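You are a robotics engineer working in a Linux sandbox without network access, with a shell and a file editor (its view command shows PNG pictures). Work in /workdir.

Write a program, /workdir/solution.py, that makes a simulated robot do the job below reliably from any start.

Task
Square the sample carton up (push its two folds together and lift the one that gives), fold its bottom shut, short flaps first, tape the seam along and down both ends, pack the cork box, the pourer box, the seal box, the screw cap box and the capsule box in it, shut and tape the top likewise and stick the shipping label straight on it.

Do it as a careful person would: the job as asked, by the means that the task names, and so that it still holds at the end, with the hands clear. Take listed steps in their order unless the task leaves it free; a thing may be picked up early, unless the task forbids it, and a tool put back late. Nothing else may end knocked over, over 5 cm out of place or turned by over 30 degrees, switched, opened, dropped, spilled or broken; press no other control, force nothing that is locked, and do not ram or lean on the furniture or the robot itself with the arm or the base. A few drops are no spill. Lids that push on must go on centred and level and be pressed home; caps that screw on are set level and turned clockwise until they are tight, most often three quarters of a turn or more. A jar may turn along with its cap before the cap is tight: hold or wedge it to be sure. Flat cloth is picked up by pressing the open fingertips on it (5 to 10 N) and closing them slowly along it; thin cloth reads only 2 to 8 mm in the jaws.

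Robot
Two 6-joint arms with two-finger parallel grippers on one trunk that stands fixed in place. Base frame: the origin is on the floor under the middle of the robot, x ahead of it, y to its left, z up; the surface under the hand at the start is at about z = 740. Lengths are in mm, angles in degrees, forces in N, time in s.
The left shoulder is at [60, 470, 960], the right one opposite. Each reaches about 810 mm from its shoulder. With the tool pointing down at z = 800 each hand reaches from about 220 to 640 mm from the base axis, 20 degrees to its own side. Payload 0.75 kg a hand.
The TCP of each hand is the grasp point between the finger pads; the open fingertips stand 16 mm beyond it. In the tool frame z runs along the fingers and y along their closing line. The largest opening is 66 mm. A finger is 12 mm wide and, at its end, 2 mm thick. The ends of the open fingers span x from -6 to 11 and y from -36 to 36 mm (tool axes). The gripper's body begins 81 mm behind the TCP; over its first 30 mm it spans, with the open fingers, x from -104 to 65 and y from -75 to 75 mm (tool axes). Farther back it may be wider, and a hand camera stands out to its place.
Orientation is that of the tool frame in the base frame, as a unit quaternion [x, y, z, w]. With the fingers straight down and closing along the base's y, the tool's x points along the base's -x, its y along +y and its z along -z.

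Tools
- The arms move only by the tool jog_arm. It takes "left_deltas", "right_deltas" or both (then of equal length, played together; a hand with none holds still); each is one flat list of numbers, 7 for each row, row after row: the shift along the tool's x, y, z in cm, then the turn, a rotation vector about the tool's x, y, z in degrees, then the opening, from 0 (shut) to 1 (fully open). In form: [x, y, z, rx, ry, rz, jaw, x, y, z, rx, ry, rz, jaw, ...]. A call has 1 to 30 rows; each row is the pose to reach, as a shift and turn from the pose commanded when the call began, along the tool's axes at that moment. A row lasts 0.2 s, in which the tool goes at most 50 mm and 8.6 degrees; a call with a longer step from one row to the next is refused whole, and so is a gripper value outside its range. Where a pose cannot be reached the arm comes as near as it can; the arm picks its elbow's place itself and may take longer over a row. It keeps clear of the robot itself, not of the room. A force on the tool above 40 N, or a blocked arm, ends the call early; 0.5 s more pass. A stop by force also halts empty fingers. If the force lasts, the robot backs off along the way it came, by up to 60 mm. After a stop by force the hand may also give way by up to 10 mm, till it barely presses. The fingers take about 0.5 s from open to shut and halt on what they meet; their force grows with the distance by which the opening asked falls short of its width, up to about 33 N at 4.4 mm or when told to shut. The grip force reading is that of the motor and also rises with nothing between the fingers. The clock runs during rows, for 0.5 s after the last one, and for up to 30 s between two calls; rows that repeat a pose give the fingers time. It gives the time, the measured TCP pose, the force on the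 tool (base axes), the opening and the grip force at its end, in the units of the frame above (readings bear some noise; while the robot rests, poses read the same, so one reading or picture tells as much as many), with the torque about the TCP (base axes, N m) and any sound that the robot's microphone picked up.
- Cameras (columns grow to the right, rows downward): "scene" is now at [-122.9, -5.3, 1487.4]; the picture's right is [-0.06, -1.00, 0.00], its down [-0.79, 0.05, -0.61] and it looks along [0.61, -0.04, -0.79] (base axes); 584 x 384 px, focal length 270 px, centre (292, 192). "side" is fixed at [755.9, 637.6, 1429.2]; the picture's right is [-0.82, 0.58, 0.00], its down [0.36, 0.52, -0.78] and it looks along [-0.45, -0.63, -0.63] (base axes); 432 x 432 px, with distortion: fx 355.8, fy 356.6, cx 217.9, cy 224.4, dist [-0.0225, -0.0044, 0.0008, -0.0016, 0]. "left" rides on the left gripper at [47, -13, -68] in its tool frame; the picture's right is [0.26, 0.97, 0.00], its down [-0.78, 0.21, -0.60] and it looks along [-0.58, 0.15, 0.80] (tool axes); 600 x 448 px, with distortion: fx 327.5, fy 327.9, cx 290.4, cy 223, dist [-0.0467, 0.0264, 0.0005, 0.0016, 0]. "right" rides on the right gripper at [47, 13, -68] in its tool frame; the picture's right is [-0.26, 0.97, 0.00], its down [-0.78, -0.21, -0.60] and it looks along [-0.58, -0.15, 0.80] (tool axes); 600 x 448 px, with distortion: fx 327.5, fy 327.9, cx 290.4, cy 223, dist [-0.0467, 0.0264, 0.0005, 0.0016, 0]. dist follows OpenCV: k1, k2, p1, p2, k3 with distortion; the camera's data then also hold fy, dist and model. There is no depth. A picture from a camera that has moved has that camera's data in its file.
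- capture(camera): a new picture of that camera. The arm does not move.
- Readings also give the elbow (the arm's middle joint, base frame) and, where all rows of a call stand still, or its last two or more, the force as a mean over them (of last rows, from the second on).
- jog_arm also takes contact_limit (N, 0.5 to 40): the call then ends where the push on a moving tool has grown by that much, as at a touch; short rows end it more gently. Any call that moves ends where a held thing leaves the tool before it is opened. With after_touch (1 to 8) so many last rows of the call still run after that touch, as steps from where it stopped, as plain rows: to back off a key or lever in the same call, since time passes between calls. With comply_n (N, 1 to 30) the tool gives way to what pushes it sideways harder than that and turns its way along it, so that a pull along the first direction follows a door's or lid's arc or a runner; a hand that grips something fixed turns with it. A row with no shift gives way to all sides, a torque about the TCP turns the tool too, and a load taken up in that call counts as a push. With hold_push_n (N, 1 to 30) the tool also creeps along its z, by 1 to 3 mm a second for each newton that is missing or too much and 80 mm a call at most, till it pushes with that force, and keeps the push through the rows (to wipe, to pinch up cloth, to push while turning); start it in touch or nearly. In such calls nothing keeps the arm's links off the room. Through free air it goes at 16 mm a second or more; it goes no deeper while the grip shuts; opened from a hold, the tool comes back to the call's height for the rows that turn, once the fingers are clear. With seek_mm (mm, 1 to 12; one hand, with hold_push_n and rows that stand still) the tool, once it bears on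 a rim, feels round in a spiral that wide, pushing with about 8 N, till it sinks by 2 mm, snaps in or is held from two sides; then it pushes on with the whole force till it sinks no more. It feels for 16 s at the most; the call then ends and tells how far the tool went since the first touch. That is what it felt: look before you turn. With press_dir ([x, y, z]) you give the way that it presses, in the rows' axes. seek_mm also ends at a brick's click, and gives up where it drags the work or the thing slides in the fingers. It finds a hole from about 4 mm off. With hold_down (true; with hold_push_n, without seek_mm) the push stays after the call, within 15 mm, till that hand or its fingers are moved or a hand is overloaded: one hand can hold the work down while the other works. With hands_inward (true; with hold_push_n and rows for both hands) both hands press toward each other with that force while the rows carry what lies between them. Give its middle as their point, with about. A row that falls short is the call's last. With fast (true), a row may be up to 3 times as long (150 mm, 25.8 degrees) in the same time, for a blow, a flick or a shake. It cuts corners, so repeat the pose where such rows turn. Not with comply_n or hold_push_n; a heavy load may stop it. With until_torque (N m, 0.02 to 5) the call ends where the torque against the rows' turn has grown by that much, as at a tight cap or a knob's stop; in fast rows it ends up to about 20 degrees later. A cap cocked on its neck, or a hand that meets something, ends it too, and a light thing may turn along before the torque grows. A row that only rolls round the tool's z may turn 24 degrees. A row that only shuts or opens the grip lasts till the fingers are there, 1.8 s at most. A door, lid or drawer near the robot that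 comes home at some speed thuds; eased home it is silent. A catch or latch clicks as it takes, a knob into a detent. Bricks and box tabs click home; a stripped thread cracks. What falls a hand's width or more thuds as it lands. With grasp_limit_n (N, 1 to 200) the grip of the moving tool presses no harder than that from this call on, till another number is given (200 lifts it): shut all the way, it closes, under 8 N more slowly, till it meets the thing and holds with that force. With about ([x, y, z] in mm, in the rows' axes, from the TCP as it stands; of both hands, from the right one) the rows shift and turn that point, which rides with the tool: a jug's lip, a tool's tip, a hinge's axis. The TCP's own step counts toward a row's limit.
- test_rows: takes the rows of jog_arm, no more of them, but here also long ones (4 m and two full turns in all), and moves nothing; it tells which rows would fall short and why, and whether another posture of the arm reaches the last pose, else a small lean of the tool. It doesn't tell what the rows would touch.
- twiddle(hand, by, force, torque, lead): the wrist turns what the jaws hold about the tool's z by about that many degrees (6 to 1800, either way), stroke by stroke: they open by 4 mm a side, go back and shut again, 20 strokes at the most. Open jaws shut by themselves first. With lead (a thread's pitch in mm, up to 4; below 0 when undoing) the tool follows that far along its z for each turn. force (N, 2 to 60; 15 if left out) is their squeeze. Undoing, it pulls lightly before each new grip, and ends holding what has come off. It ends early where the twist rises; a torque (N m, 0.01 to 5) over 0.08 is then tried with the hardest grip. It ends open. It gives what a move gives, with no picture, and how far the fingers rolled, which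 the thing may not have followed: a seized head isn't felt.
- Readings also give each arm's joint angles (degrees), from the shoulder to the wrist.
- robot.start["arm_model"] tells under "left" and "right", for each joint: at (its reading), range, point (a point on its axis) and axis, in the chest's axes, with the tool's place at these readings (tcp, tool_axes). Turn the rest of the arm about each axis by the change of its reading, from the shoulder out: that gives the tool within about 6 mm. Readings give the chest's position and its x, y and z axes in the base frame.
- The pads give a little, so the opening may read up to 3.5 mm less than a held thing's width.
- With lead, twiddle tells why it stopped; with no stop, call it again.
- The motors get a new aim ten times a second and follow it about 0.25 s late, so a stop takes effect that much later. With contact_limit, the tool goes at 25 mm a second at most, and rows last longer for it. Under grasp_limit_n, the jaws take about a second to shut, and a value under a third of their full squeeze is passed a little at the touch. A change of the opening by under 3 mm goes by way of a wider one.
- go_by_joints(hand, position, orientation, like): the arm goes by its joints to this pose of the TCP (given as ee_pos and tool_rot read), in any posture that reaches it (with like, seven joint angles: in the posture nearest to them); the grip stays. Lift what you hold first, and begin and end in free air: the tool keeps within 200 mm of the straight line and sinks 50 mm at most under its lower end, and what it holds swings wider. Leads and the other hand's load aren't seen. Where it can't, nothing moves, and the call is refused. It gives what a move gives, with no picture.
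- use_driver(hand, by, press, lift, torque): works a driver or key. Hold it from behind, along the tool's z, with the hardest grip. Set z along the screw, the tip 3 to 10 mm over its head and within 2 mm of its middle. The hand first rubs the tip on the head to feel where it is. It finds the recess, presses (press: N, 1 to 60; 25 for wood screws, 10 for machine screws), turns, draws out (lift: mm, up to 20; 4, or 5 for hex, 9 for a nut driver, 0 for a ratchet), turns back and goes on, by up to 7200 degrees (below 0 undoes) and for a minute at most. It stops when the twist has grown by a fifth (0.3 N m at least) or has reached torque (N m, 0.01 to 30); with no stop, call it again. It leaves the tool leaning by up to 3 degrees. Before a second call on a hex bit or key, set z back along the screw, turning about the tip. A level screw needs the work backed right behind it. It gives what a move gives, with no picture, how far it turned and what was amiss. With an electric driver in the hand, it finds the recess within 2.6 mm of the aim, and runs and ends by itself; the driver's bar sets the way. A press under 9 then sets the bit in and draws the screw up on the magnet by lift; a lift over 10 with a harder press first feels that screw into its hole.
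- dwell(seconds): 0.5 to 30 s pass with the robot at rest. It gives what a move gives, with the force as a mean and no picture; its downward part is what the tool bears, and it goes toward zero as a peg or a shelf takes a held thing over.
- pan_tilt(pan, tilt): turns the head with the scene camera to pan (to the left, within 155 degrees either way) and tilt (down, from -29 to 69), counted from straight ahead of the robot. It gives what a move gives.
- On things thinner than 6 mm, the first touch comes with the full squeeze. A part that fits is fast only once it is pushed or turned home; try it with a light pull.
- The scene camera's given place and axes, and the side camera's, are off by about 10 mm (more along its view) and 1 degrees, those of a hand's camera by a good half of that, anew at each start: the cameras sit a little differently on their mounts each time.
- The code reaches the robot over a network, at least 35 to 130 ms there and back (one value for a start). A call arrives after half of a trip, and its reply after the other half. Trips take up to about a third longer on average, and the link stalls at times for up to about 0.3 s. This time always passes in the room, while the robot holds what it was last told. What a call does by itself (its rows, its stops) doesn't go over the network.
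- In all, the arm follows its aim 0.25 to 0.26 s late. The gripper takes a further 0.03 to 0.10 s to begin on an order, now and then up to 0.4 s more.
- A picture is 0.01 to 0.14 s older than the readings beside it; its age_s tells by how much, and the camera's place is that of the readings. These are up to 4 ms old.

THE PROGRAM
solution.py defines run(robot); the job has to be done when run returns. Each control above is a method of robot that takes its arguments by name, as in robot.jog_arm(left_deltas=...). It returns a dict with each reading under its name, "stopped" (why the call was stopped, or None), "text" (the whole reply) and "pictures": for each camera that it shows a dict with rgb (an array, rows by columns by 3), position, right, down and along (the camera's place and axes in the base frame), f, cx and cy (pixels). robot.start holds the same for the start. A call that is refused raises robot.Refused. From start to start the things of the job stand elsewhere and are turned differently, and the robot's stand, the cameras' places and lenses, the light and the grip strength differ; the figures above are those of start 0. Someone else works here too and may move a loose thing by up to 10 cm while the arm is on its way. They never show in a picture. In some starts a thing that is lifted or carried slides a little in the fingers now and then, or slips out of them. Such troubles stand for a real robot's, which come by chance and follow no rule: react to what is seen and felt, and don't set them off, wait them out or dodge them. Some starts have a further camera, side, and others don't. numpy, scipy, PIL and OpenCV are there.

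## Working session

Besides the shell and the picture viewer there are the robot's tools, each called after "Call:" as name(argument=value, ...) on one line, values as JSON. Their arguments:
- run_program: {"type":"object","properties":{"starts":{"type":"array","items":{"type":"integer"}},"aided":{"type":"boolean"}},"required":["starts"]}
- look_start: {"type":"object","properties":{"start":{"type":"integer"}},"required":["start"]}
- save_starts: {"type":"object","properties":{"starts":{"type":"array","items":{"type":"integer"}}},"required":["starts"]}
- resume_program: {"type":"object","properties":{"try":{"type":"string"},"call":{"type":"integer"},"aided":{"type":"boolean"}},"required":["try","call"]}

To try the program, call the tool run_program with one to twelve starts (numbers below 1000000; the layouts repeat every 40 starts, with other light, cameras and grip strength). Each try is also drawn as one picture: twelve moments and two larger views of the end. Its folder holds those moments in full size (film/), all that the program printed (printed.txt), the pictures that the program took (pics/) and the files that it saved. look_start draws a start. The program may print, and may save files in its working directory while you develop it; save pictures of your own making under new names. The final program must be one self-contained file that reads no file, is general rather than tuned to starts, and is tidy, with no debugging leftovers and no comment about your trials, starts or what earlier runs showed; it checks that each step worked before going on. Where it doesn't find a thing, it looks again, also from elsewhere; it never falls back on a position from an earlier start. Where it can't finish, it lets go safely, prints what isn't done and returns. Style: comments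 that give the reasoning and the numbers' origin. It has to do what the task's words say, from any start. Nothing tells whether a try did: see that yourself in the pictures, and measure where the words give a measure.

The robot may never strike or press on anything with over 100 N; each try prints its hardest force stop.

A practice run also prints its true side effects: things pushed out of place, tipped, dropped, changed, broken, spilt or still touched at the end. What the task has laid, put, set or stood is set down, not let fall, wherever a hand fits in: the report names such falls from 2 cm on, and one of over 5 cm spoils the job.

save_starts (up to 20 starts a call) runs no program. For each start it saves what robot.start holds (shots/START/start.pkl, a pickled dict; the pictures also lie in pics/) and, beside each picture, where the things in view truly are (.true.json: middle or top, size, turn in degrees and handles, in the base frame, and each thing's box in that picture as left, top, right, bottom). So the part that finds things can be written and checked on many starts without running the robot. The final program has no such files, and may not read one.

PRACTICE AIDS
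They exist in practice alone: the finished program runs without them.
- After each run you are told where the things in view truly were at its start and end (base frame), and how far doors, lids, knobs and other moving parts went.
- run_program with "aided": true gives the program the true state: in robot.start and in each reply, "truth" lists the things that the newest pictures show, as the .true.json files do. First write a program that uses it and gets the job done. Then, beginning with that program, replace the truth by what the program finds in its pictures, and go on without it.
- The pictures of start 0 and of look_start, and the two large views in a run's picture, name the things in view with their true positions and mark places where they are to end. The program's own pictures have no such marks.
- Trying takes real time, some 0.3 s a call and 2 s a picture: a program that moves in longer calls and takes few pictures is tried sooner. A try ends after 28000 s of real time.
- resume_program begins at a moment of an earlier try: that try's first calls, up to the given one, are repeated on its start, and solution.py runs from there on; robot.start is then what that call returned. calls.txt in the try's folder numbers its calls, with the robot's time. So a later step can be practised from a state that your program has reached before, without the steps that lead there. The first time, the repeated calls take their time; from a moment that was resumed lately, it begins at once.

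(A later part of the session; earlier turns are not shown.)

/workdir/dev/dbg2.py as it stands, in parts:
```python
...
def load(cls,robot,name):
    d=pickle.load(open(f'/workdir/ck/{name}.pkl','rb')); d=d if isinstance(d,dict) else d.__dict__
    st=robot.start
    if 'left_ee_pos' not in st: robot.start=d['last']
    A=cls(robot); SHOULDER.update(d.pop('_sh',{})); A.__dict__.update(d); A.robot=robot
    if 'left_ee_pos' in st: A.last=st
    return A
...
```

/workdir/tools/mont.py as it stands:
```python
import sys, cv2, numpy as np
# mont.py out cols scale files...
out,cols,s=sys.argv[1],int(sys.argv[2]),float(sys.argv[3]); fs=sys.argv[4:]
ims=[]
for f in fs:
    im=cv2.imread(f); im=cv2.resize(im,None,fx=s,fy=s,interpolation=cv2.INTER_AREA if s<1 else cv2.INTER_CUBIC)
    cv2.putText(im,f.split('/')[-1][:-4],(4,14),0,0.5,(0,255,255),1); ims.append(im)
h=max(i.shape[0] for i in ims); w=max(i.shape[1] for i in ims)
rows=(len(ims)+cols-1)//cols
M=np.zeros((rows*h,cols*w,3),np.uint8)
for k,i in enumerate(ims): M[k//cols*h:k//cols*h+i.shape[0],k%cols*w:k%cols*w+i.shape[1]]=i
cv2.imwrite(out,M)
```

```bash
cd /workdir; cat src/body.py src/plan.py src/carry.py
```

```text
from kin import *
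from scipy.spatial.distance import cdist

TABLE = 740.0

def lattice(*ranges, step=15.0):
    axes = [np.linspace(a, b, max(2, int(np.ceil(abs(b - a) / step)) + 1)) for a, b in ranges]
    P = np.stack(np.meshgrid(*axes, indexing="ij"), -1).reshape(-1, 3)
    return P[np.any((P == P.min(0)) | (P == P.max(0)), 1)]

def finger_points():
    P = []
    for z in (16, 8, -2, -12, -23, -34, -45, -57):
        f = min((16 - z) / 61, 1)
        for x in np.linspace(-4 - 21 * f, 9 + 16 * f, 2 if f < 0.2 else 3):
            P += [[x, 0, z], [x, 2 + 25 * f, z]]
    return np.array(P)

FINGER = finger_points()
PALM = np.vstack([lattice((-22, 22), (-76, 76), (-92, -68), step=24), lattice((45, 65), (-22, 22), (-92, -64), step=22),
                  lattice((-112, -65), (-25, 25), (-135, -92), step=25), lattice((-65, 45), (-15, 15), (-125, -95), step=30),
                  lattice((-32, 32), (-36, 36), (-230, -92), step=36)])
LINK_RADIUS = 32.0

def hand_points(opening, spare=0):
    """The gripper's skin in the tool frame, without the last `spare` mm of the fingers."""
    F = FINGER[FINGER[:, 2] <= 16 - spare] + [0, opening / 2, 0]
    return np.vstack([F, F * [1, -1, 1], PALM])

def link_points(hand, q):
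    P = fk(hand, q, True)[1]
    return np.vstack([np.linspace(P[2], P[3], 9), np.linspace(P[0], P[2], 5)[1:-1]])

def skin(blocks, step=20.0):
    return np.vstack([apply(T, lattice(*[(-s / 2, s / 2) for s in size], step=step)) for T, size in blocks])

class Blocks:
    """Upright or turned cuboids, each a (pose of its middle, size)."""
    def __init__(self, blocks):
        self.axes = np.hstack([T[:3, :3] for T, _ in blocks])
        self.origin = np.hstack([T[:3, 3] @ T[:3, :3] for T, _ in blocks])
        self.half = np.hstack([size for _, size in blocks]) / 2

    def distances(self, P):
        d = (np.abs(P @ self.axes - self.origin) - self.half).reshape(len(P), -1, 3)
        out = np.maximum(d, 0)
        return np.sqrt(np.einsum("ijk,ijk->ij", out, out)) + np.minimum(d.max(2), 0)

    def distance(self, P):
        return self.distances(P).min()

FIXED = [(pose([600, 0, TABLE - 50]), [1000, 2400, 100]), (pose([-100, 0, 783]), [500, 1300, 100]),
         (pose([-190, 0, 1200]), [120, 120, 800]), (pose([30, 470, 875]), [190, 130, 90]), (pose([30, -470, 875]), [190, 130, 90])]

LENGTH, WIDTH, FLAP, CARD = 244.0, 173.0, 86.0, 3.2
LONG_WALL, SHORT_WALL = 101.0, 94.0
BOTTOM_UP, UPRIGHT = FLAP + LONG_WALL, CARD / 2 + LONG_WALL

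class Carton:
    """The squared carton standing on the table. u runs along the seam, away from the left arm; v across it; z up from the long flaps' creases."""
    def __init__(self, x, y, yaw, rim, flaps=(0, 0, 0, 0)):
        self.x, self.y, self.yaw, self.rim, self.flaps = x, y, yaw, rim, tuple(flaps)
        self.T = pose([x, y, TABLE + rim], yawed(yaw))
        self.u, self.v = self.T[:3, 0], self.T[:3, 1]

    def at(self, u, v, z):
        return apply(self.T, [u, v, z])

    def folded(self, *flaps):
        return Carton(self.x, self.y, self.yaw, self.rim, flaps)

    def placed(self, x, y, yaw):
        return Carton(x, y, yaw, self.rim, self.flaps)

    def hinge(self, k):
        """Frame on the crease of flap k (0, 1: short at -u, +u; 2, 3: long at -v, +v): x along it, y inward, z up."""
        p, a = (((-LENGTH / 2, 0, -3.5), -90), ((LENGTH / 2, 0, -3.5), 90), ((0, -WIDTH / 2, 0), 0), ((0, WIDTH / 2, 0), 180))[k]
        return self.T @ pose(p, yawed(a))

    def on_flap(self, k, angle, r, along=0, off=0):
        """The point on the outer face of flap k, r from its crease, when the flap is folded in by that angle; `along` is its v or u."""
        return apply(self.hinge(k) @ pose([0, 0, 0], rx(np.radians(-angle))), [along * (-1, 1, 1, -1)[k], -CARD / 2 - off, r])

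    def blocks(self):
        out = []
        for k, angle in enumerate(self.flaps):
            H, width, depth = self.hinge(k), (WIDTH, LENGTH)[k > 1], self.rim - 3.5 * (k < 2)
            out.append((H @ pose([0, 0, -depth / 2]), [width, CARD, depth]))
            out.append((H @ pose([0, 0, 0], rx(np.radians(-angle))) @ pose([0, 0, FLAP / 2]), [width - 4, CARD, FLAP]))
        return out

# Gun frame: origin in the roller's middle, x along the handle toward the roller, y to the side where the tape runs, z along the roller.
ROLLER = 12.0
GUN = ([(pose([-229, -34, 0]), [132, 22, 28]), (pose([-26, -10, 0]), [60, 36, 56])]
       + [(pose([-103, -61, 0], yawed(a)), [99, 41, 58]) for a in (0, 45, 90, 135)])
from arms import *
from body import *

REACH = 580.0
OTHER = {"left": "right", "right": "left"}
REST = {"left": np.radians([-10, -35, 105, 0, 75, 0]), "right": np.radians([10, -35, 105, 0, 75, 0])}

class Mover(Arms):
    def __init__(self, robot):
        super().__init__(robot)
        self.things = {}
        self.held = {h: np.zeros((0, 3)) for h in HANDS}

    def room(self, skip=(), **instead):
        things = {**self.things, **instead}
        return Blocks(FIXED + [b for name, blocks in things.items() if name not in skip for b in blocks])

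    def shape(self, h, opening=None, spare=0):
        return np.vstack([hand_points(66 * self.jaw[h] if opening is None else opening, spare), self.held[h]])

    def ease(self, h, poses):
        """The least reserve, in degrees or half-millimetres, that the arm has in joint travel and reach along these poses."""
        worst, last = 99.0, None
        for T in poses:
            q, d = ik(h, T), np.linalg.norm(wrist(h, T))
            if q is None or (last is not None and np.abs(q - last).max() > 1.6):
                return -50 - abs(d - 400) / 10
            worst, last = min(worst, margin(q - self.offset[h]), (REACH - d) / 1.5, (d - 215) / 2), q
        return worst

    def clearance(self, h, q, shape, room):
        return min(room.distance(apply(fk(h, q), shape)), room.distance(link_points(h, q)) - LINK_RADIUS)

    def apart(self, h, q, shape, q2=None):
        o = OTHER[h]
        q2 = self.goal[o] if q2 is None else q2
        mine, its = apply(fk(h, q), shape), apply(fk(o, q2), self.shape(o))
        a, b = link_points(h, q), link_points(o, q2)
        return min(cdist(mine, its).min() - 4, cdist(mine, b).min() - LINK_RADIUS, cdist(a, its).min() - LINK_RADIUS, cdist(a, b).min() - 2 * LINK_RADIUS)

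    def rate(self, h, poses, shape, rooms, floor=-99, other=None):
        worst = self.ease(h, poses)
        for i, T in enumerate(poses):
            if worst < max(floor, -40):
                break
            q = ik(h, T)
            worst = min(worst, self.clearance(h, q, shape, rooms[i] if isinstance(rooms, list) else rooms) - 3)
            if other is not None:
                worst = min(worst, self.apart(h, q, shape, other) - 8)
        return worst

    def choose(self, what, options, rate, enough=12.0):
        """The first of the options (best liked first) with enough reserve, or else the one with the most."""
        best, top = None, -99
        for option in options:
            value = rate(option, top)
            if value > top:
                best, top = option, value
            if top >= enough:
                break
        self.note(what, best, top)
        if top < -2:
            raise Stuck(f"no way to {what}")
        return best

    def note(self, what, best, top):
        print("  plan", what, best if np.size(np.array(best, object)) < 9 else "", round(top, 1))

    def route(self, h, goal, opening=None, skip=()):
        shape, room, start = self.shape(h, opening), self.room(skip), self.goal[h]
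        free = lambda q: min(self.clearance(h, q, shape, room), self.apart(h, q, shape) - 5)
        ends = [(fk(h, q)[:3, 3], free(q) - 1.5) for q in (start, goal)]

        def leg(a, b):
            reach = np.abs(b - a) @ [600, 600, 450, 200, 250, 120]
            for q in np.linspace(a, b, int(reach / 22) + 3)[1:-1]:
                need = min([22] + [gap_ + 0.15 * np.linalg.norm(fk(h, q)[:3, 3] - p) for p, gap_ in ends])
                if free(q) < need or margin(q - self.offset[h]) < -1:
                    return False
            return True

        def ways_out(q):
            T = fk(h, q)
            for up, back in ((0, 0), (50, 0), (30, 50), (110, 20), (80, 90), (190, 60)):
                via = ik(h, shifted(backed(T, back), up * UP))
                if via is not None and np.abs(via - q).max() < 1.2 and (up == 0 or leg(q, via)):
                    yield via
            for lift in (20, 40):
                via = q - np.radians([0, lift, 0, 0, 0, 0])
                if leg(q, via):
                    yield via

        if leg(start, goal):
            return [goal]
        outs, ins = list(ways_out(start)), list(ways_out(goal))
        for a, b in sorted(((a, b) for a in outs for b in ins), key=lambda ab: np.abs(np.diff([start, *ab, goal], axis=0)).max(1).sum()):
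            if leg(a, b):
                return [a, b, goal]
        rng = np.random.default_rng(0)
        for k in range(60):
            a, b = outs[rng.integers(len(outs))], ins[rng.integers(len(ins))]
            via = np.r_[REST[h][:3], (a + b)[3:] / 2] + np.radians(rng.normal(0, 1, 6) * [35, 15, 20, 30, 20, 30]) * (k > 0)
            if free(via) > 22 and leg(a, via) and leg(via, b):
                return [a, via, b, goal]
        raise Stuck(f"the {h} arm finds no free way to {fk(h, goal)[:3, 3].round()}")

    def go(self, h, target, jaw=None, pace=1.0, skip=()):
        goal = target if np.ndim(target) == 1 else ik(h, target)
        if goal is None or margin(goal - self.offset[h]) < -1:
            raise Stuck(f"the {h} hand cannot reach {np.round(target[:3, 3])}")
        if gap(self.tcp(h), self.want(h))[0] > 9:
            self.resync(h)
        self.trim[h] = np.zeros(6)
        path = [self.goal[h]]
        for q in self.route(h, goal, 66 * max(self.jaw[h], jaw or 0), skip):
            n = np.ceil(max(np.degrees(np.abs(q - path[-1])).max() / 7.5, gap(fk(h, q), fk(h, path[-1]))[0] / 42) / pace)
            path += list(np.linspace(path[-1], q, int(n) + 1)[1:])
        if len(path) > 1:
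            path[-1:] = [0.75 * path[-1] + 0.25 * path[-2], path[-1]]
        stopped = self.play({h: path[1:] or path}, {} if jaw is None else {h: jaw})
        if stopped:
            raise Stuck(f"the {h} arm met something on its way: {stopped}")
from plan import *

SIDE = {"left": -1, "right": 1}
CLASP = {"left": 1.0, "right": 0.25}

def middle(C):
    return C.T @ pose([0, 0, -LONG_WALL / 2])

def clasp(h, M, tilt, roll, press, high=0):
    """Both open fingertips on the end wall on this hand's side; M is the frame in the middle of the four walls."""
    out = (LENGTH + CARD) / 2 - press + 6.5 * abs(sind(tilt))
    return M @ tip_at([SIDE[h] * out, 0, high], aimed(90 + 90 * SIDE[h], tilt, roll))

class Carrier(Mover):
    def place(self, C):
        self.carton, self.things["carton"] = C, C.blocks()

    def carry(self, frames, tilts, result, high=0, press=12.5):
        """Clasp the carton by its end walls, lead its middle through these frames and let go. tilts: options (first, midway, last)."""
        room, own = self.room(["carton"]), Blocks([(inv(frames[0]) @ T, size) for T, size in self.things["carton"]])
        ways = {}
        for h in HANDS:
            shape, stub = hand_points(66 * CLASP[h]), hand_points(66 * CLASP[h], 45)

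            def way(option):
                roll, angles = option
                t = np.interp(np.linspace(0, 1, len(frames)), [0, 0.5, 1], angles)
                return ([clasp(h, frames[0], t[0], roll, -30, high)] + [clasp(h, M, a, roll, press, high) for M, a in zip(frames, t)]
                        + [clasp(h, frames[-1], t[-1], roll, -30, high)])

            def rate(option, floor):
                gaps = [own.distance(apply(clasp(h, np.eye(4), t, option[0], 0, high), stub)) for t in option[1]]
                return min(min(gaps) + 4, self.rate(h, way(option), shape, room, floor))

            ways[h] = way(self.choose("carry the carton", [(roll, t) for t in tilts for roll in (0, 180)], rate))
        for h in HANDS:
            self.go(h, ways[h][0], jaw=CLASP[h])
        for part, step in ((slice(1, 2), 10), (slice(2, -1), 18), (slice(-1, None), 10)):
            if self.move(**{h: ways[h][part] for h in HANDS}, step=step, deg=6):
                raise Stuck("the carton met something")
            self.watch("carry")
        self.place(result)

    def shift_carton(self, x, y, yaw, lift=12, high=0):
        C = self.carton
        a, b = middle(C), middle(C.placed(x, y, yaw))
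        frames = [a] + [shifted(blend(a, b, f), lift * UP) for f in np.linspace(0, 1, 9)] + [b]
        self.carry(frames, [(t, t, t) for t in (35, 42, 28, 50, 58, 15)], C.placed(x, y, yaw), high)

    def overturn(self, x, y, yaw):
        C = self.carton
        low = UPRIGHT - LONG_WALL / 2
        frames = [middle(C)]
        for f in np.linspace(0, 1, 19):
            z = np.interp(f, [0, 0.15, 0.55, 1], [155, 180, 180, low + 25])
            frames.append(pose([C.x + f * (x - C.x), C.y + f * (y - C.y), TABLE + z], yawed(C.yaw + f * (yaw - C.yaw)) @ rx(np.pi * f)))
        frames.append(shifted(frames[-1], -27 * UP))
        tilts = [(a, m, -b) for b in (38, 44, 30) for a in (25, 40, 10) for m in (0, -15, 15, -30, 30)]
        self.carry(frames, tilts, Carton(x, y, yaw, UPRIGHT), high=-12)

    def watch(self, tag):
        pass
```

```bash
cd /workdir; cat src/pack.py src/flaps.py; cat runs/057_start8/printed.txt | cut -c1-170
```

```text
from carry import *

BOXES = {"cork": (90, 50, 38), "pourer": (100, 48, 40), "seal": (70, 45, 34), "screw cap": (92, 50, 36), "capsule": (85, 42, 40)}
FLOOR = CARD + 3.5
BOX_WEIGHT = 1.0
# u of the middle, v of the edge that lands first, side toward which the box lies from that edge, and what it stands on.
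SLOTS = {"cork": (55, -25, 1, None), "pourer": (55, -24, 1, "cork"), "seal": (-48, 30, 1, None),
         "screw cap": (-50, -6, -1, None), "capsule": (-49, -7, -1, "screw cap")}

def standing(name, x, y, yaw):
    return pose([x, y, TABLE + BOXES[name][2] / 2], yawed(yaw))

def grip_on_box(name, tilt, skew=0, depth=5):
    return pose([0, 0, BOXES[name][2] / 2 - depth], aimed(skew, 90 - tilt))

def in_slot(C, name, roll, reverse):
    (u, v, side, under), (_, width, height) = SLOTS[name], BOXES[name]
    edge = C.T @ pose([u, v, FLOOR + (BOXES[under][2] if under else 0) - C.rim], rx(np.radians(side * roll)))
    return edge @ pose([0, side * width / 2, height / 2], yawed(180 * reverse))

class Packer(Carrier):
    def put(self, name, B):
        self.boxes[name], self.things[name] = B, [(B, BOXES[name])]

    def pick_way(self, name, B, end, tilt, skew=0):
        T = B @ pose([0, 0, 0], yawed(180 * end)) @ grip_on_box(name, tilt, skew)
        return [shifted(T, 55 * UP), shifted(T, 20 * UP), T]

    def slot_way(self, h, C, name, tilt, roll, reverse, lean):
        """From the slot up to above the flaps; on the way the hand leans by `lean` toward its own end of the carton, which spares reach."""
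        T = shifted(in_slot(C, name, roll, reverse) @ grip_on_box(name, tilt), 3 * UP)
        rise = TABLE + UPRIGHT + FLAP + 55 + lean / 2 - T[2, 3]
        leans = SIDE[h] * lean * np.array([0, 0, 0, 0, 0.15, 0.35, 0.55, 0.8, 1])
        return [shifted(swung(T, T[:3, 3], C.v, a), z * UP - 1.6 * a * C.u) for z, a in zip(np.linspace(0, rise, 9), leans)]

    def slot_options(self, h, name, C):
        """For each tilt of the grip, the best way into the box's slot: (reserve, way). The walls are taken thick, so no point slips through them."""
        walls = [(C.hinge(k) @ pose([0, -25, FLAP - 100]), [LENGTH + 100, 50, 200]) for k in range(4)]
        room = Blocks(FIXED + walls + [(in_slot(C, n, 0, 0), BOXES[n]) for n in list(BOXES)[:list(BOXES).index(name)]])
        hand, rated = hand_points(BOXES[name][1] + 8), {}
        for tilt, reverse, lean, roll in product((0, 8, 26, 33, 40, -8), (0, 1), (0, 12, 24, 36), range(0, 33, 3)):
            way, best = self.slot_way(h, C, name, tilt, roll, reverse, lean), rated.get(tilt, (0,))[0] + 0.4
            value = self.rate(h, way, hand, room, best)
            if value > best:
                box = skin([(inv(grip_on_box(name, tilt)), BOXES[name])], 35)
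                value = min(value, *(room.distance(apply(T, box)) for T in way[1:]))
            if value > best:
                rated[tilt] = (value, way, roll, reverse, lean)
        return rated

    def pick(self, h, name, way, g):
        width = BOXES[name][1]
        self.go(h, way[0], jaw=min(1.0, (width + 17) / 66))
        self.settle(h, tol=1.5)
        if self.move(**{h: way[1:]}, step=14):
            raise Stuck(f"the hand met something at the {name} box")
        self.grip(**{h: 0.0}, hold=4)
        self.watch("gripped")
        del self.things[name]
        self.held[h], self.load[h] = skin([(inv(g), BOXES[name])], 30), (BOX_WEIGHT, np.zeros(3))
        self.move(**{h: way[0]}, step=20)
        self.watch("lifted")

    def release(self, h, name, B, way):
        """Lower the box along the way (given from its end), let go and come back."""
        self.go(h, way[-1])
        self.settle(h, tol=1.5)
        self.watch("over")
        stopped = self.move(**{h: way[-2::-1]}, step=22)
        self.watch("down")
        self.held[h], self.load[h] = np.zeros((0, 3)), None
        self.grip(**{h: (BOXES[name][1] + 8) / 66}, hold=2)
        self.move(**{h: way[1:]}, step=30)
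        self.put(name, B)
        self.watch("free")

    def best_pick(self, h, name, B, grips, room, enough):
        shape, best = hand_points(min(66, BOXES[name][1] + 17)), (-99, None)
        for grip in grips:
            value = self.rate(h, self.pick_way(name, B, *grip), shape, room, best[0])
            best = max(best, (value, grip), key=lambda pair: pair[0])
            if value >= enough:
                break
        return best

    def slot_plan(self, h, name, C):
        """The hand's tilt in the slot, its way there, and the grips that suit it: up to 12 degrees off, as the box may land on one end."""
        rated = self.slot_options(h, name, C)
        if not rated:
            raise Stuck(f"the {name} box cannot be reached into the carton")
        tilt = max(rated, key=lambda t: rated[t][0])
        return tilt, rated[tilt][1], [(end, tilt + off) for off in (0, -6, 6, -12, 12) for end in (0, 1)]

    def pack(self, name):
        C, h = self.carton, "left"
        tilt, way, grips = self.slot_plan(h, name, C)
        value, grip = self.best_pick(h, name, self.boxes[name], grips, self.room([name]), 8)
        if value < 3:
            self.stage(name, C)
            value, grip = self.best_pick(h, name, self.boxes[name], grips, self.room([name]), 8)
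        print("  pack", name, value, grip, tilt)
        self.pick(h, name, self.pick_way(name, self.boxes[name], *grip), grip_on_box(name, grip[1]))
        dip = BOXES[name][0] / 2 * sind(abs(grip[1] - tilt))
        self.release(h, name, in_slot(C, name, 0, 0), [shifted(T, dip * UP) for T in way])

    def stage(self, name, C, keep_out=()):
        """Set a box where it is out of the way and can later be taken into the carton standing as C."""
        h, size = "left", BOXES[name]
        room, later = self.room([name]), self.room([name], carton=C.blocks())
        taken = Blocks([b for n, blocks in self.things.items() if n != name for b in blocks] + list(keep_out))
        final = self.slot_plan(h, name, C)[2][:2]
        value, grip = self.best_pick(h, name, self.boxes[name], [(end, tilt) for tilt in (0, 15, -15, 30, -30, 42, 52) for end in (0, 1)], room, 8)
        if value < -2:
            raise Stuck(f"the {name} box cannot be taken")
        here, best = self.boxes[name][:3, 3], (-99, None)
        spots = [standing(name, x, y, yaw) for x in range(240, 600, 20) for y in range(100, 420, 20) for yaw in range(0, 180, 30)]
        for S in sorted(spots, key=lambda S: np.linalg.norm(S[:2, 3] - [400, 300])):
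            outline = skin([(S, size)], 25)
            value = min(taken.distance(outline) - 14, self.on_table(outline))
            if value > max(best[0], 0):
                value = min(value, self.best_pick(h, name, S, final, later, 10)[0])
            if value > max(best[0], 0):
                setting, down = self.best_pick(h, name, S, [(0, grip[1]), (1, grip[1])], room, 10)
                best = max(best, (min(value, setting), (S, down)), key=lambda pair: pair[0])
            if best[0] >= 9:
                break
        if best[0] < 0:
            raise Stuck(f"no room for the {name} box")
        S, down = best[1]
        print("  stage", name, grip, S[:2, 3], round(heading(S[:3, 0])), best[0])
        self.pick(h, name, self.pick_way(name, self.boxes[name], *grip), grip_on_box(name, grip[1]))
        self.release(h, name, S, [shifted(T, UP) for T in self.pick_way(name, S, *down)[::-1]])

    def on_table(self, P):
        return min(P[:, 0].min() - 240, 375 - P[:, 1].max())
from pack import *

FINGER_U = 79.0
FINGER_PITCH = 37.0

def fingers_inward(C, h, over):
    return aimed(C.yaw + 90 + 90 * SIDE[h], FINGER_PITCH, 180 * over)

def on_short_flap(C, h, side, over, angle, off=0):
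    """Jaws astride the long flap on this side, the inner fingertip on the short flap at this hand's end."""
    r = np.interp(angle, [0, 90], [62, LENGTH / 2 - FINGER_U])
    T = tip_at(C.on_flap(SIDE[h] > 0, angle, r, side * WIDTH / 2, off), fingers_inward(C, h, over), x=np.interp(angle, [20, 50], [9, -4] if over else [-4, 9]))
    return Stop(T, (-SIDE[h] * cosd(angle) * C.u - sind(angle) * UP) * angle / 45, 1.0)

def clamping(C, h, side, over, angle):
    return swung(on_short_flap(C, h, side, over, 90).pose, C.at(0, side * WIDTH / 2, 0), C.u, side * angle)

def on_long_flap(C, h, side, over, angle, r=55, off=0, jaw=1.0, press=0):
    """The outer fingertip on the long flap."""
    R = fingers_inward(C, h, over)
    T = tip_at(C.on_flap(2 + (side > 0), angle, r, SIDE[h] * FINGER_U, off), R, x=-4 if over else 9, y=33 * jaw * np.sign(side * C.v @ R[:, 1]))
    return Stop(T, (-side * cosd(angle) * C.v - sind(angle) * UP) * (press or np.interp(angle, [0, 15, 90], [0, 0.7, 2.5])) * (off == 0), jaw)

def flap_way(C, h, side, over, clamps):
    at = (C, h, side, over)
    start = 22 if clamps else 0
    return dict(short=[on_short_flap(*at, 0, 35)] + [on_short_flap(*at, a) for a in np.linspace(0, 90 if clamps else 99, 10)],
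                turn=[Stop(clamping(*at, a)) for a in (16, 32, 48) if clamps],
                long=[on_long_flap(*at, start, 28, 24), on_long_flap(*at, start, 55, 12)] + [on_long_flap(*at, a) for a in np.linspace(start, 90, 8)])

class Folder(Packer):
    def fold_flaps(self, first="left", side=1):
        C, room, style, way, second = self.carton, self.room(["carton"]), {}, {}, OTHER[first]
        for h, s in ((first, side), (second, -side)):
            rate = lambda o, floor: self.rate(h, [stop.pose for part in flap_way(C, h, *o, h == first).values() for stop in part], hand_points(66), room, floor)
            style[h] = self.choose("fold the flaps", ((s, 0), (s, 1)), rate)
            way[h] = flap_way(C, h, *style[h], h == first)
            self.go(h, way[h]["short"][0].pose, jaw=1.0)
        self.settle(*HANDS, tol=2)
        self.lead("a short flap", **{h: way[h]["short"] for h in HANDS}, step=7)
        self.watch("down")
        self.settle(*HANDS, tol=1.2)
        self.watch("settled")
        self.lead("a long flap", **{first: Stop(jaw=0.0)}, hold=2)
        self.watch("clamp")
        self.lead("a long flap", **{first: way[first]["turn"]}, deg=5)
        self.watch("turned")
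        self.trim[second] = np.zeros(6)
        self.lead("a long flap", **{second: way[second]["long"][:6]}, step=9)
        self.watch("40")
        self.lead("a long flap", **{second: way[second]["long"][6:] + [on_long_flap(C, second, *style[second], 90, jaw=0.0, press=8)]}, step=7)
        self.watch("90")
        self.lead("a long flap", **{first: [clamping(C, first, *style[first], 22), Stop(push=FREE, jaw=1.0)]}, hold=1)
        self.watch("open")
        self.trim[first] = np.zeros(6)
        self.lead("a long flap", **{first: way[first]["long"][:5]}, step=9)
        self.watch("40")
        self.lead("a long flap", **{first: way[first]["long"][5:] + [on_long_flap(C, first, *style[first], 90, press=10)]}, step=7)
        self.watch("90")
        self.lead("a long flap", **{second: [Stop(push=FREE), shifted(self.want(second), 50 * UP + 40 * SIDE[second] * C.u)]}, step=20)
        self.watch("off")
        self.place(C.folded(90, 90, 90, 90))

    def lead(self, what, **kw):
        if self.move(**kw):
            raise Stuck(f"{what} does not give")
611 (137, -55) [-3.  6.  4.] [ 1. -1.  1.  1. -1. -1.] [-0.1 -0.2  0.9  1.4 -0.5 -0. ] [15. 10. -9.] 21.7
call 612 None ['heard: rip']
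612 (137, -55) [-8.  2. 12.] [ 1. -1.  1.  1. -1. -1.] [-0.4 -0.4  1.   2.3  0.9 -0.3] [ 2. -1. -7.] 22.0
613 (137, -55) [-15.  -1.  20.] [ 1. -1.  1.  1. -1. -1.] [-0.4 -0.4  1.1  3.1  2.4 -0. ] [14.  7. -6.] 23.2
call 614 None ['heard: snap, rip']
614 (137, -45) [-14.  -5.  15.] [ 1. -1. -1.  1.  1.  1.] [-0.7  0.1  1.4  3.1  2.7 -0.9] [ 11.   2. -10.] 23.2
615 (137, -35) [-14.  -6.  15.] [ 1. -1. -1.  0.  1.  1.] [-0.7  0.1  1.5  3.   2.6 -0.9] [ 12.   2. -10.] 23.2
call 616 None ['heard: rip']
616 (137, -25) [-14.  -7.  15.] [ 1. -1. -1. -0.  1.  1.] [-0.7  0.3  0.9  2.7  2.9  0.1] [ 11.   3. -10.] 23.2
call 617 None ['heard: rip']
617 (137, -35) [-14.  -7.  14.] [ 1.  1.  1.  0. -1. -1.] [-0.8  0.   1.6  2.6  2.5  0.1] [10. -0.  0.] 23.2
618 (137, -45) [-14.  -8.  15.] [ 1.  1.  1.  1. -1. -1.] [-1.   0.2  1.5  2.8  2.8  0.2] [10.  0.  1.] 23.2
call 619 None ['heard: snap, rip']
619 (137, -55) [-15.  -7.  17.] [ 1.  1.  1.  1. -1. -1.] [-1.   0.3  1.3  3.1  3.   0.1] [10. -1.  0.] 23.2
call 620 None ['heard: snap, rip']
620 (137, -45) [-14.  -6.  17.] [ 1. -1. -1.  1.  1.  1.] [-0.9  0.6  0.9  3.3  3.1 -0.1] [10.  2. -9.] 23.2
621 (137, -35) [-14.  -7.  16.] [ 1. -1. -1.  0.  1.  1.] [-0.8  0.6  0.6  2.9  3.2  0.1] [ 11.   3. -10.] 23.2
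622 (137, -35) [-5.  5.  8.] [ 1. -1. -1.  0.  1.  1.] [ 0.1 -0.2  0.2  1.3  0.1  0.7] [12.  9. -8.] 22.9
623 (160, -35) [-3.  1.  0.] [-1.  1. -1. -1.  1.  1.] [-0.  -0.6  1.8  0.3 -0.8  0.1] [-14.  -9.  -3.] 22.6
624 (160, 40) [-1.  2. -1.] [ 1. -1.  1. -1. -1.  1.] [-0.1  0.   0.6  0.4 -0.6  0.4] [15. 11. -1.] 22.0
625 (80, 40) [ 3.  6. -0.] [ 1. -1.  1. -1. -1.  1.] [-0.2  0.2  0.2  0.3 -1.3  0.5] [ 7. 10. -2.] 21.7
call 626 None ['heard: snap, rip']
626 (80, 15) [ 2. 10.  2.] [ 1.  1.  1.  1. -1. -1.] [ 0.  -0.   0.3  0.5 -1.9  0.4] [1. 1. 3.] 21.7
627 (80, 15) [3. 8. 1.] [ 1.  1.  1.  1. -1. -1.] [-0.1 -0.   0.5  0.4 -1.9  0.6] [ 2.  4. 11.] 21.7
call 628 None ['heard: rip']
628 (80, 15) [ 7.  2. -2.] [ 1.  1.  1.  1. -1. -1.] [-0.3  0.   0.5 -0.9 -1.3  1.4] [ 1.  1. 18.] 22.3
629 (70, 15) [ 8. -6. -4.] [ 1. -1.  1. -1. -1.  1.] [-0.6 -0.4  1.  -1.  -0.6  0.8] [ 4.  5. 11.] 22.9
call 630 None ['heard: rip']
630 (50, 15) [10. -7. -4.] [ 1. -1.  1. -1. -1.  1.] [-0.8 -0.7  1.4 -1.  -0.8  0.2] [ 5.  4. 14.] 22.9
call 631 None ['heard: rip']
631 (30, 15) [12. -6. -4.] [ 1. -1.  1. -1. -1.  1.] [-0.8 -0.8  1.5 -1.  -1.1  0.1] [ 4.  4. 15.] 22.9
call 632 None ['heard: rip']
632 (10, 15) [10. -6. -4.] [ 1. -1.  1. -1. -1.  1.] [-0.8 -0.6  1.3 -1.  -0.7  0.3] [ 3.  4. 14.] 22.9
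call 633 None ['heard: rip']
633 (-10, 15) [10. -6. -4.] [ 1. -1.  1. -1. -1.  1.] [-0.9 -0.6  1.3 -0.8 -0.5  0.2] [ 3.  5. 15.] 22.9
634 (10, 15) [-9. -4. -5.] [-1.  1. -1.  1.  1. -1.] [ 0.1  0.5  0.3 -0.1  0.4  3.1] [-3. -5. 11.] 23.2
635 (30, 15) [-18.  -2.  -6.] [-1.  1. -1.  1.  1. -1.] [0.8 0.6 0.3 0.1 0.4 4.7] [-3. -1. 12.] 23.2
call 636 None ['heard: rip']
636 (50, 15) [-20.  -1.  -6.] [-1.  1. -1.  1.  1. -1.] [0.8 0.6 0.5 0.3 0.2 4.6] [-4. -3. 10.] 23.2
637 (30, 15) [ 3. -5. -5.] [ 1. -1.  1. -1. -1.  1.] [-0.4 -0.7  1.7 -0.5 -1.1  1.1] [ 3.  5. 12.] 23.2
638 (30, 15) [ 3.  2. -1.] [ 1. -1.  1. -1. -1.  1.] [-0.  -0.7  1.4 -0.4 -1.8  0.8] [-0. -2. -7.] 22.3
639 (30, 50) [4. 7. 3.] [ 1. -1. -1. -1.  1.  1.] [-0.  -0.  -0.  -0.4 -1.2  0.9] [  2.   3. -10.] 22.3
640 end lF[4,-5,-13] rF[1,1,-1] c(384,-160) yaw -42 tilt 90 [90, 0, 90, 90]
      roller [35.  7. 53.] want [31. -0. 50.] [ 0.4  1.4 -0.5] gun off [2. 3. 1.] op 22.3 22.3
```

```bash
cd /workdir; python3 -c "
import pickle
L=pickle.load(open('runs/057_start8/log.pkl','rb'))
for t in L[-1]['truth']: print(t)
" | cut -c1-260; ls runs/057_start8 runs/057_start8/pics | tail -22; cat runs/041_start8/solution.py; cat runs/056_start8/printed.txt | cut -c1-200 | tail -40
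```

```text
{'name': 'sample carton', 'centre': [442.0, -96.0, 792.0], 'size': [240.0, 101.0, 4.0], 'yaw': -42.0, 'tilt': 90, 'foot_top_z': [742.0, 843.0]}
{'name': 'pourer box', 'centre': [423.0, -198.0, 805.0], 'size': [100.0, 48.0, 40.0], 'yaw': -42.0, 'tilt': 0, 'foot_top_z': [785.0, 825.0]}
{'name': 'shipping label', 'centre': [605.0, 60.0, 815.0], 'size': [76.0, 114.0, 0.0], 'yaw': -90.0, 'tilt': 0, 'foot_top_z': [814.0, 816.0]}
{'name': 'sample carton left top flap', 'centre': [326.0, -108.0, 839.0], 'handles': [[352.0, -131.0, 839.0]], 'moves': 'turns', 'axis': [0.67, 0.75, 0.0], 'pivot': [294.0, -80.0, 839.0], 'now': 90.0, 'shut_open': [90.0, 0.0]}
{'name': 'sample carton left wall', 'centre': [294.0, -80.0, 792.0], 'moves': 'turns', 'axis': [0.0, 0.0, -1.0], 'pivot': [239.0, -144.0, 792.0], 'now': 89.6, 'shut_open': [90.0, 0.0]}
{'name': 'red tape gun', 'centre': [449.0, -213.0, 1035.0], 'size': [307.0, 125.0, 58.0], 'yaw': 120.0, 'tilt': 91, 'foot_top_z': [878.0, 1191.0], 'handles': [[438.0, -205.0, 1129.0]]}
{'name': 'sample carton back top flap', 'centre': [356.0, -194.0, 843.0], 'handles': [[379.0, -168.0, 843.0]], 'moves': 'turns', 'axis': [-0.74, 0.67, 0.0], 'pivot': [327.0, -226.0, 843.0], 'now': 90.3, 'shut_open': [90.0, 0.0]}
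{'name': 'sample carton front top flap', 'centre': [414.0, -128.0, 843.0], 'handles': [[390.0, -154.0, 843.0]], 'moves': 'turns', 'axis': [0.74, -0.67, 0.0], 'pivot': [442.0, -96.0, 843.0], 'now': 90.3, 'shut_open': [90.0, 0.0]}
{'name': 'sample carton back wall', 'centre': [327.0, -226.0, 792.0], 'moves': 'turns', 'axis': [0.0, 0.0, -1.0], 'pivot': [417.0, -305.0, 792.0], 'now': 90.4, 'shut_open': [90.0, 0.0]}
{'name': 'sample carton right top flap', 'centre': [443.0, -214.0, 839.0], 'handles': [[417.0, -191.0, 839.0]], 'moves': 'turns', 'axis': [-0.67, -0.75, 0.0], 'pivot': [475.0, -243.0, 839.0], 'now': 90.0, 'shut_open': [90.0, 0.0]}
{'name': 'sample carton right wall', 'centre': [475.0, -243.0, 792.0], 'moves': 'turns', 'axis': [0.0, 0.0, -1.0], 'pivot': [530.0, -178.0, 792.0], 'now': 89.6, 'shut_open': [90.0, 0.0]}
{'name': 'label feeder', 'centre': [631.0, 60.0, 777.0], 'size': [120.0, 118.0, 75.0], 'yaw': -90.0, 'tilt': 0, 'foot_top_z': [740.0, 815.0]}
runs/057_start8:
calls.txt
d.pkl
film
film.png
log.pkl
pics
printed.txt
solution.py

runs/057_start8/pics:
704_right.json
704_right.png
739_scene.json
739_scene.png
740_side.json
740_side.png
import sys; sys.path[:0]=['/workdir/dev']
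from dbg2 import *
from handle import *
def run(robot):
    A=load(Mover,robot,'037_start8_end'); A.calls=321
    C,r=state(A,'start'); A.things['carton']=C.blocks()
    g=pose([0,5,0])@grip_on_gun(36.5,-193); A.point['right']=inv(g)[:3,3]; N=8
    def to(*ws,cams=()):
        s=A.trace('right',[(gun_over(C,u,z,l,0)@g,fu*C.u+fz*UP) for u,z,l,fu,fz in ws],step=7)
        for c in cams: r=shot(A,c)
        P=apply(inv(C.T),(A.tcp('right')@inv(g))[:3,3])
        print(A.calls,ws[-1],P.round(),(force_at(A,'right')@C.T[:3,:3]).round(1),A.opening('right'))
    to((150,-65,58,0,0),(137,-65,58,0,0),(137,-65,58,-N,0)); to((137,-35,58,-N,0)); to((137,-8,58,-N,0))
    to((137,-8,58,0,0),(141,8,45,0,0),(130,22,20,0,0),(112,22,0,0,0),(110,15,0,0,0),(110,15,0,0,-N))
    to((40,15,0,0,-N)); to((-30,15,-10,0,-N)); to((-110,15,-20,0,-N),cams=('scene',))
    to((-110,15,-20,0,0),(-120,21,-35,0,0),(-138,14,-55,0,0),(-143,-8,-70,0,0),(-137,-10,-72,0,0),(-137,-10,-72,N,0))
    to((-137,-35,-72,N,0)); to((-137,-65,-72,N,0),cams=('scene',))
    to((-137,-65,-72,0,0),(-140,-68,-60,0,0)); to((-143,-68,-48,0,0)); to((-146,-68,-38,0,0),cams=('scene',)); to((-170,-68,-38,0,0));to((-200,-68,-38,0,0)); to((-230,-40,-38,0,0),cams=('scene',))
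    state(A,'end'); save(A,'end')
600 start lF[2,-3,-12] rF[0,0,0] c(385,-161) yaw -42 tilt 90 [90, 90, 90, 90]
CHECKPOINT 056_start8 gun call 606 t 878.8
611 near lF[3,-5,-13] rF[0,0,0] c(385,-161) yaw -42 tilt 90 [90, 0, 90, 90]
      roller [158.  -1. -51.] want [158.  -0. -50.] [ 0.  -0.1 -0.1] gun off [-0.  1.  1.] op 2 21.7
call 612 None ['heard: rip']
613 start lF[3,-5,-13] rF[-7,7,-4] c(385,-161) yaw -42 tilt 90 [90, 0, 90, 90]
      roller [125.  -0. -54.] want [137.   0. -55.] [-10.5   0.6  -3.9] gun off [-1. -3.  2.] op 2 22.6
call 614 None ['heard: rip']
615 up lF[3,-5,-13] rF[-10,5,-4] c(385,-160) yaw -42 tilt 90 [90, 0, 90, 90]
      roller [123. -21. -13.] want [138.  -1.  -8.] [-11.   -2.6  -4. ] gun off [-1. -5.  2.] op 2 23.6
call 617 None ['heard: snap, rip']
618 over lF[3,-5,-13] rF[2,-1,-13] c(385,-160) yaw -42 tilt 90 [90, 0, 90, 90]
      roller [130. -17.  -3.] want [111.  -1.  15.] [  2.1   0.3 -13.4] gun off [ 2. -1.  1.] op 2 21.7
620 half lF[3,-5,-13] rF[6,-3,-19] c(338,-122) yaw -45 tilt 90 [90, 0, 90, 90]
      roller [101. -16. -16.] want [46.  5. 15.] [  6.1   2.  -19.1] gun off [ 1. -9.  1.] op 2 25.4
call 621 None ['heard: rip']
  plan steady the carton (-70, -60, 35, 180) 23.9
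625 steady lF[0,-1,-11] rF[2,1,-19] c(344,-13) yaw -47 tilt 90 [90, 0, 52, 90]
      roller [133. -92. -14.] want [122. -72.  15.] [  0.6   2.2 -18.6] gun off [ 7. -1. -3.] op 2 21.7
627 rest lF[0,-1,-11] rF[2,0,-13] c(344,-13) yaw -47 tilt 90 [90, 0, 52, 90]
      roller [ 30. -88.   2.] want [ 19. -81.  15.] [  1.6   1.5 -13.3] gun off [  5. -10.  -6.] o 25.4
629 round lF[0,-1,-11] rF[17,-9,-5] c(344,-13) yaw -47 tilt 90 [90, 0, 52, 90]
      roller [ 42. -70.   3.] want [  0. -83. -12.] [18.3  6.  -4.9] gun off [  8.   1. -18.] o 21.7
631 down lF[0,-1,-11] rF[16,-10,-3] c(344,-13) yaw -47 tilt 90 [90, 0, 52, 90]
      roller [ 47. -76. -47.] want [  0. -83. -65.] [18.2  4.9 -2.9] gun off [  5.   0. -24.] o 21.7
633 cut lF[0,-1,-11] rF[1,1,-1] c(344,-13) yaw -47 tilt 90 [90, 0, 52, 90]
      roller [-90. -82. -27.] want [-92. -91. -30.] [ 0.4  1.7 -0.6] gun off [  9.   1. -15.] o 21.7
CHECKPOINT 056_start8 end call 634 t 942.7
```

```bash
cd /workdir; python3 tools/mont.py tmp/a.png 2 2 runs/057_start8/pics/740_side.png runs/057_start8/pics/739_scene.png; python3 - <<'E'
import json;print(json.load(open('/workdir/runs/057_start8/pics/740_side.json')).keys())
E
```

```text
dict_keys(['position', 'right', 'down', 'along', 'f', 'cx', 'cy', 'fy', 'dist', 'model', 'age_s'])
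```

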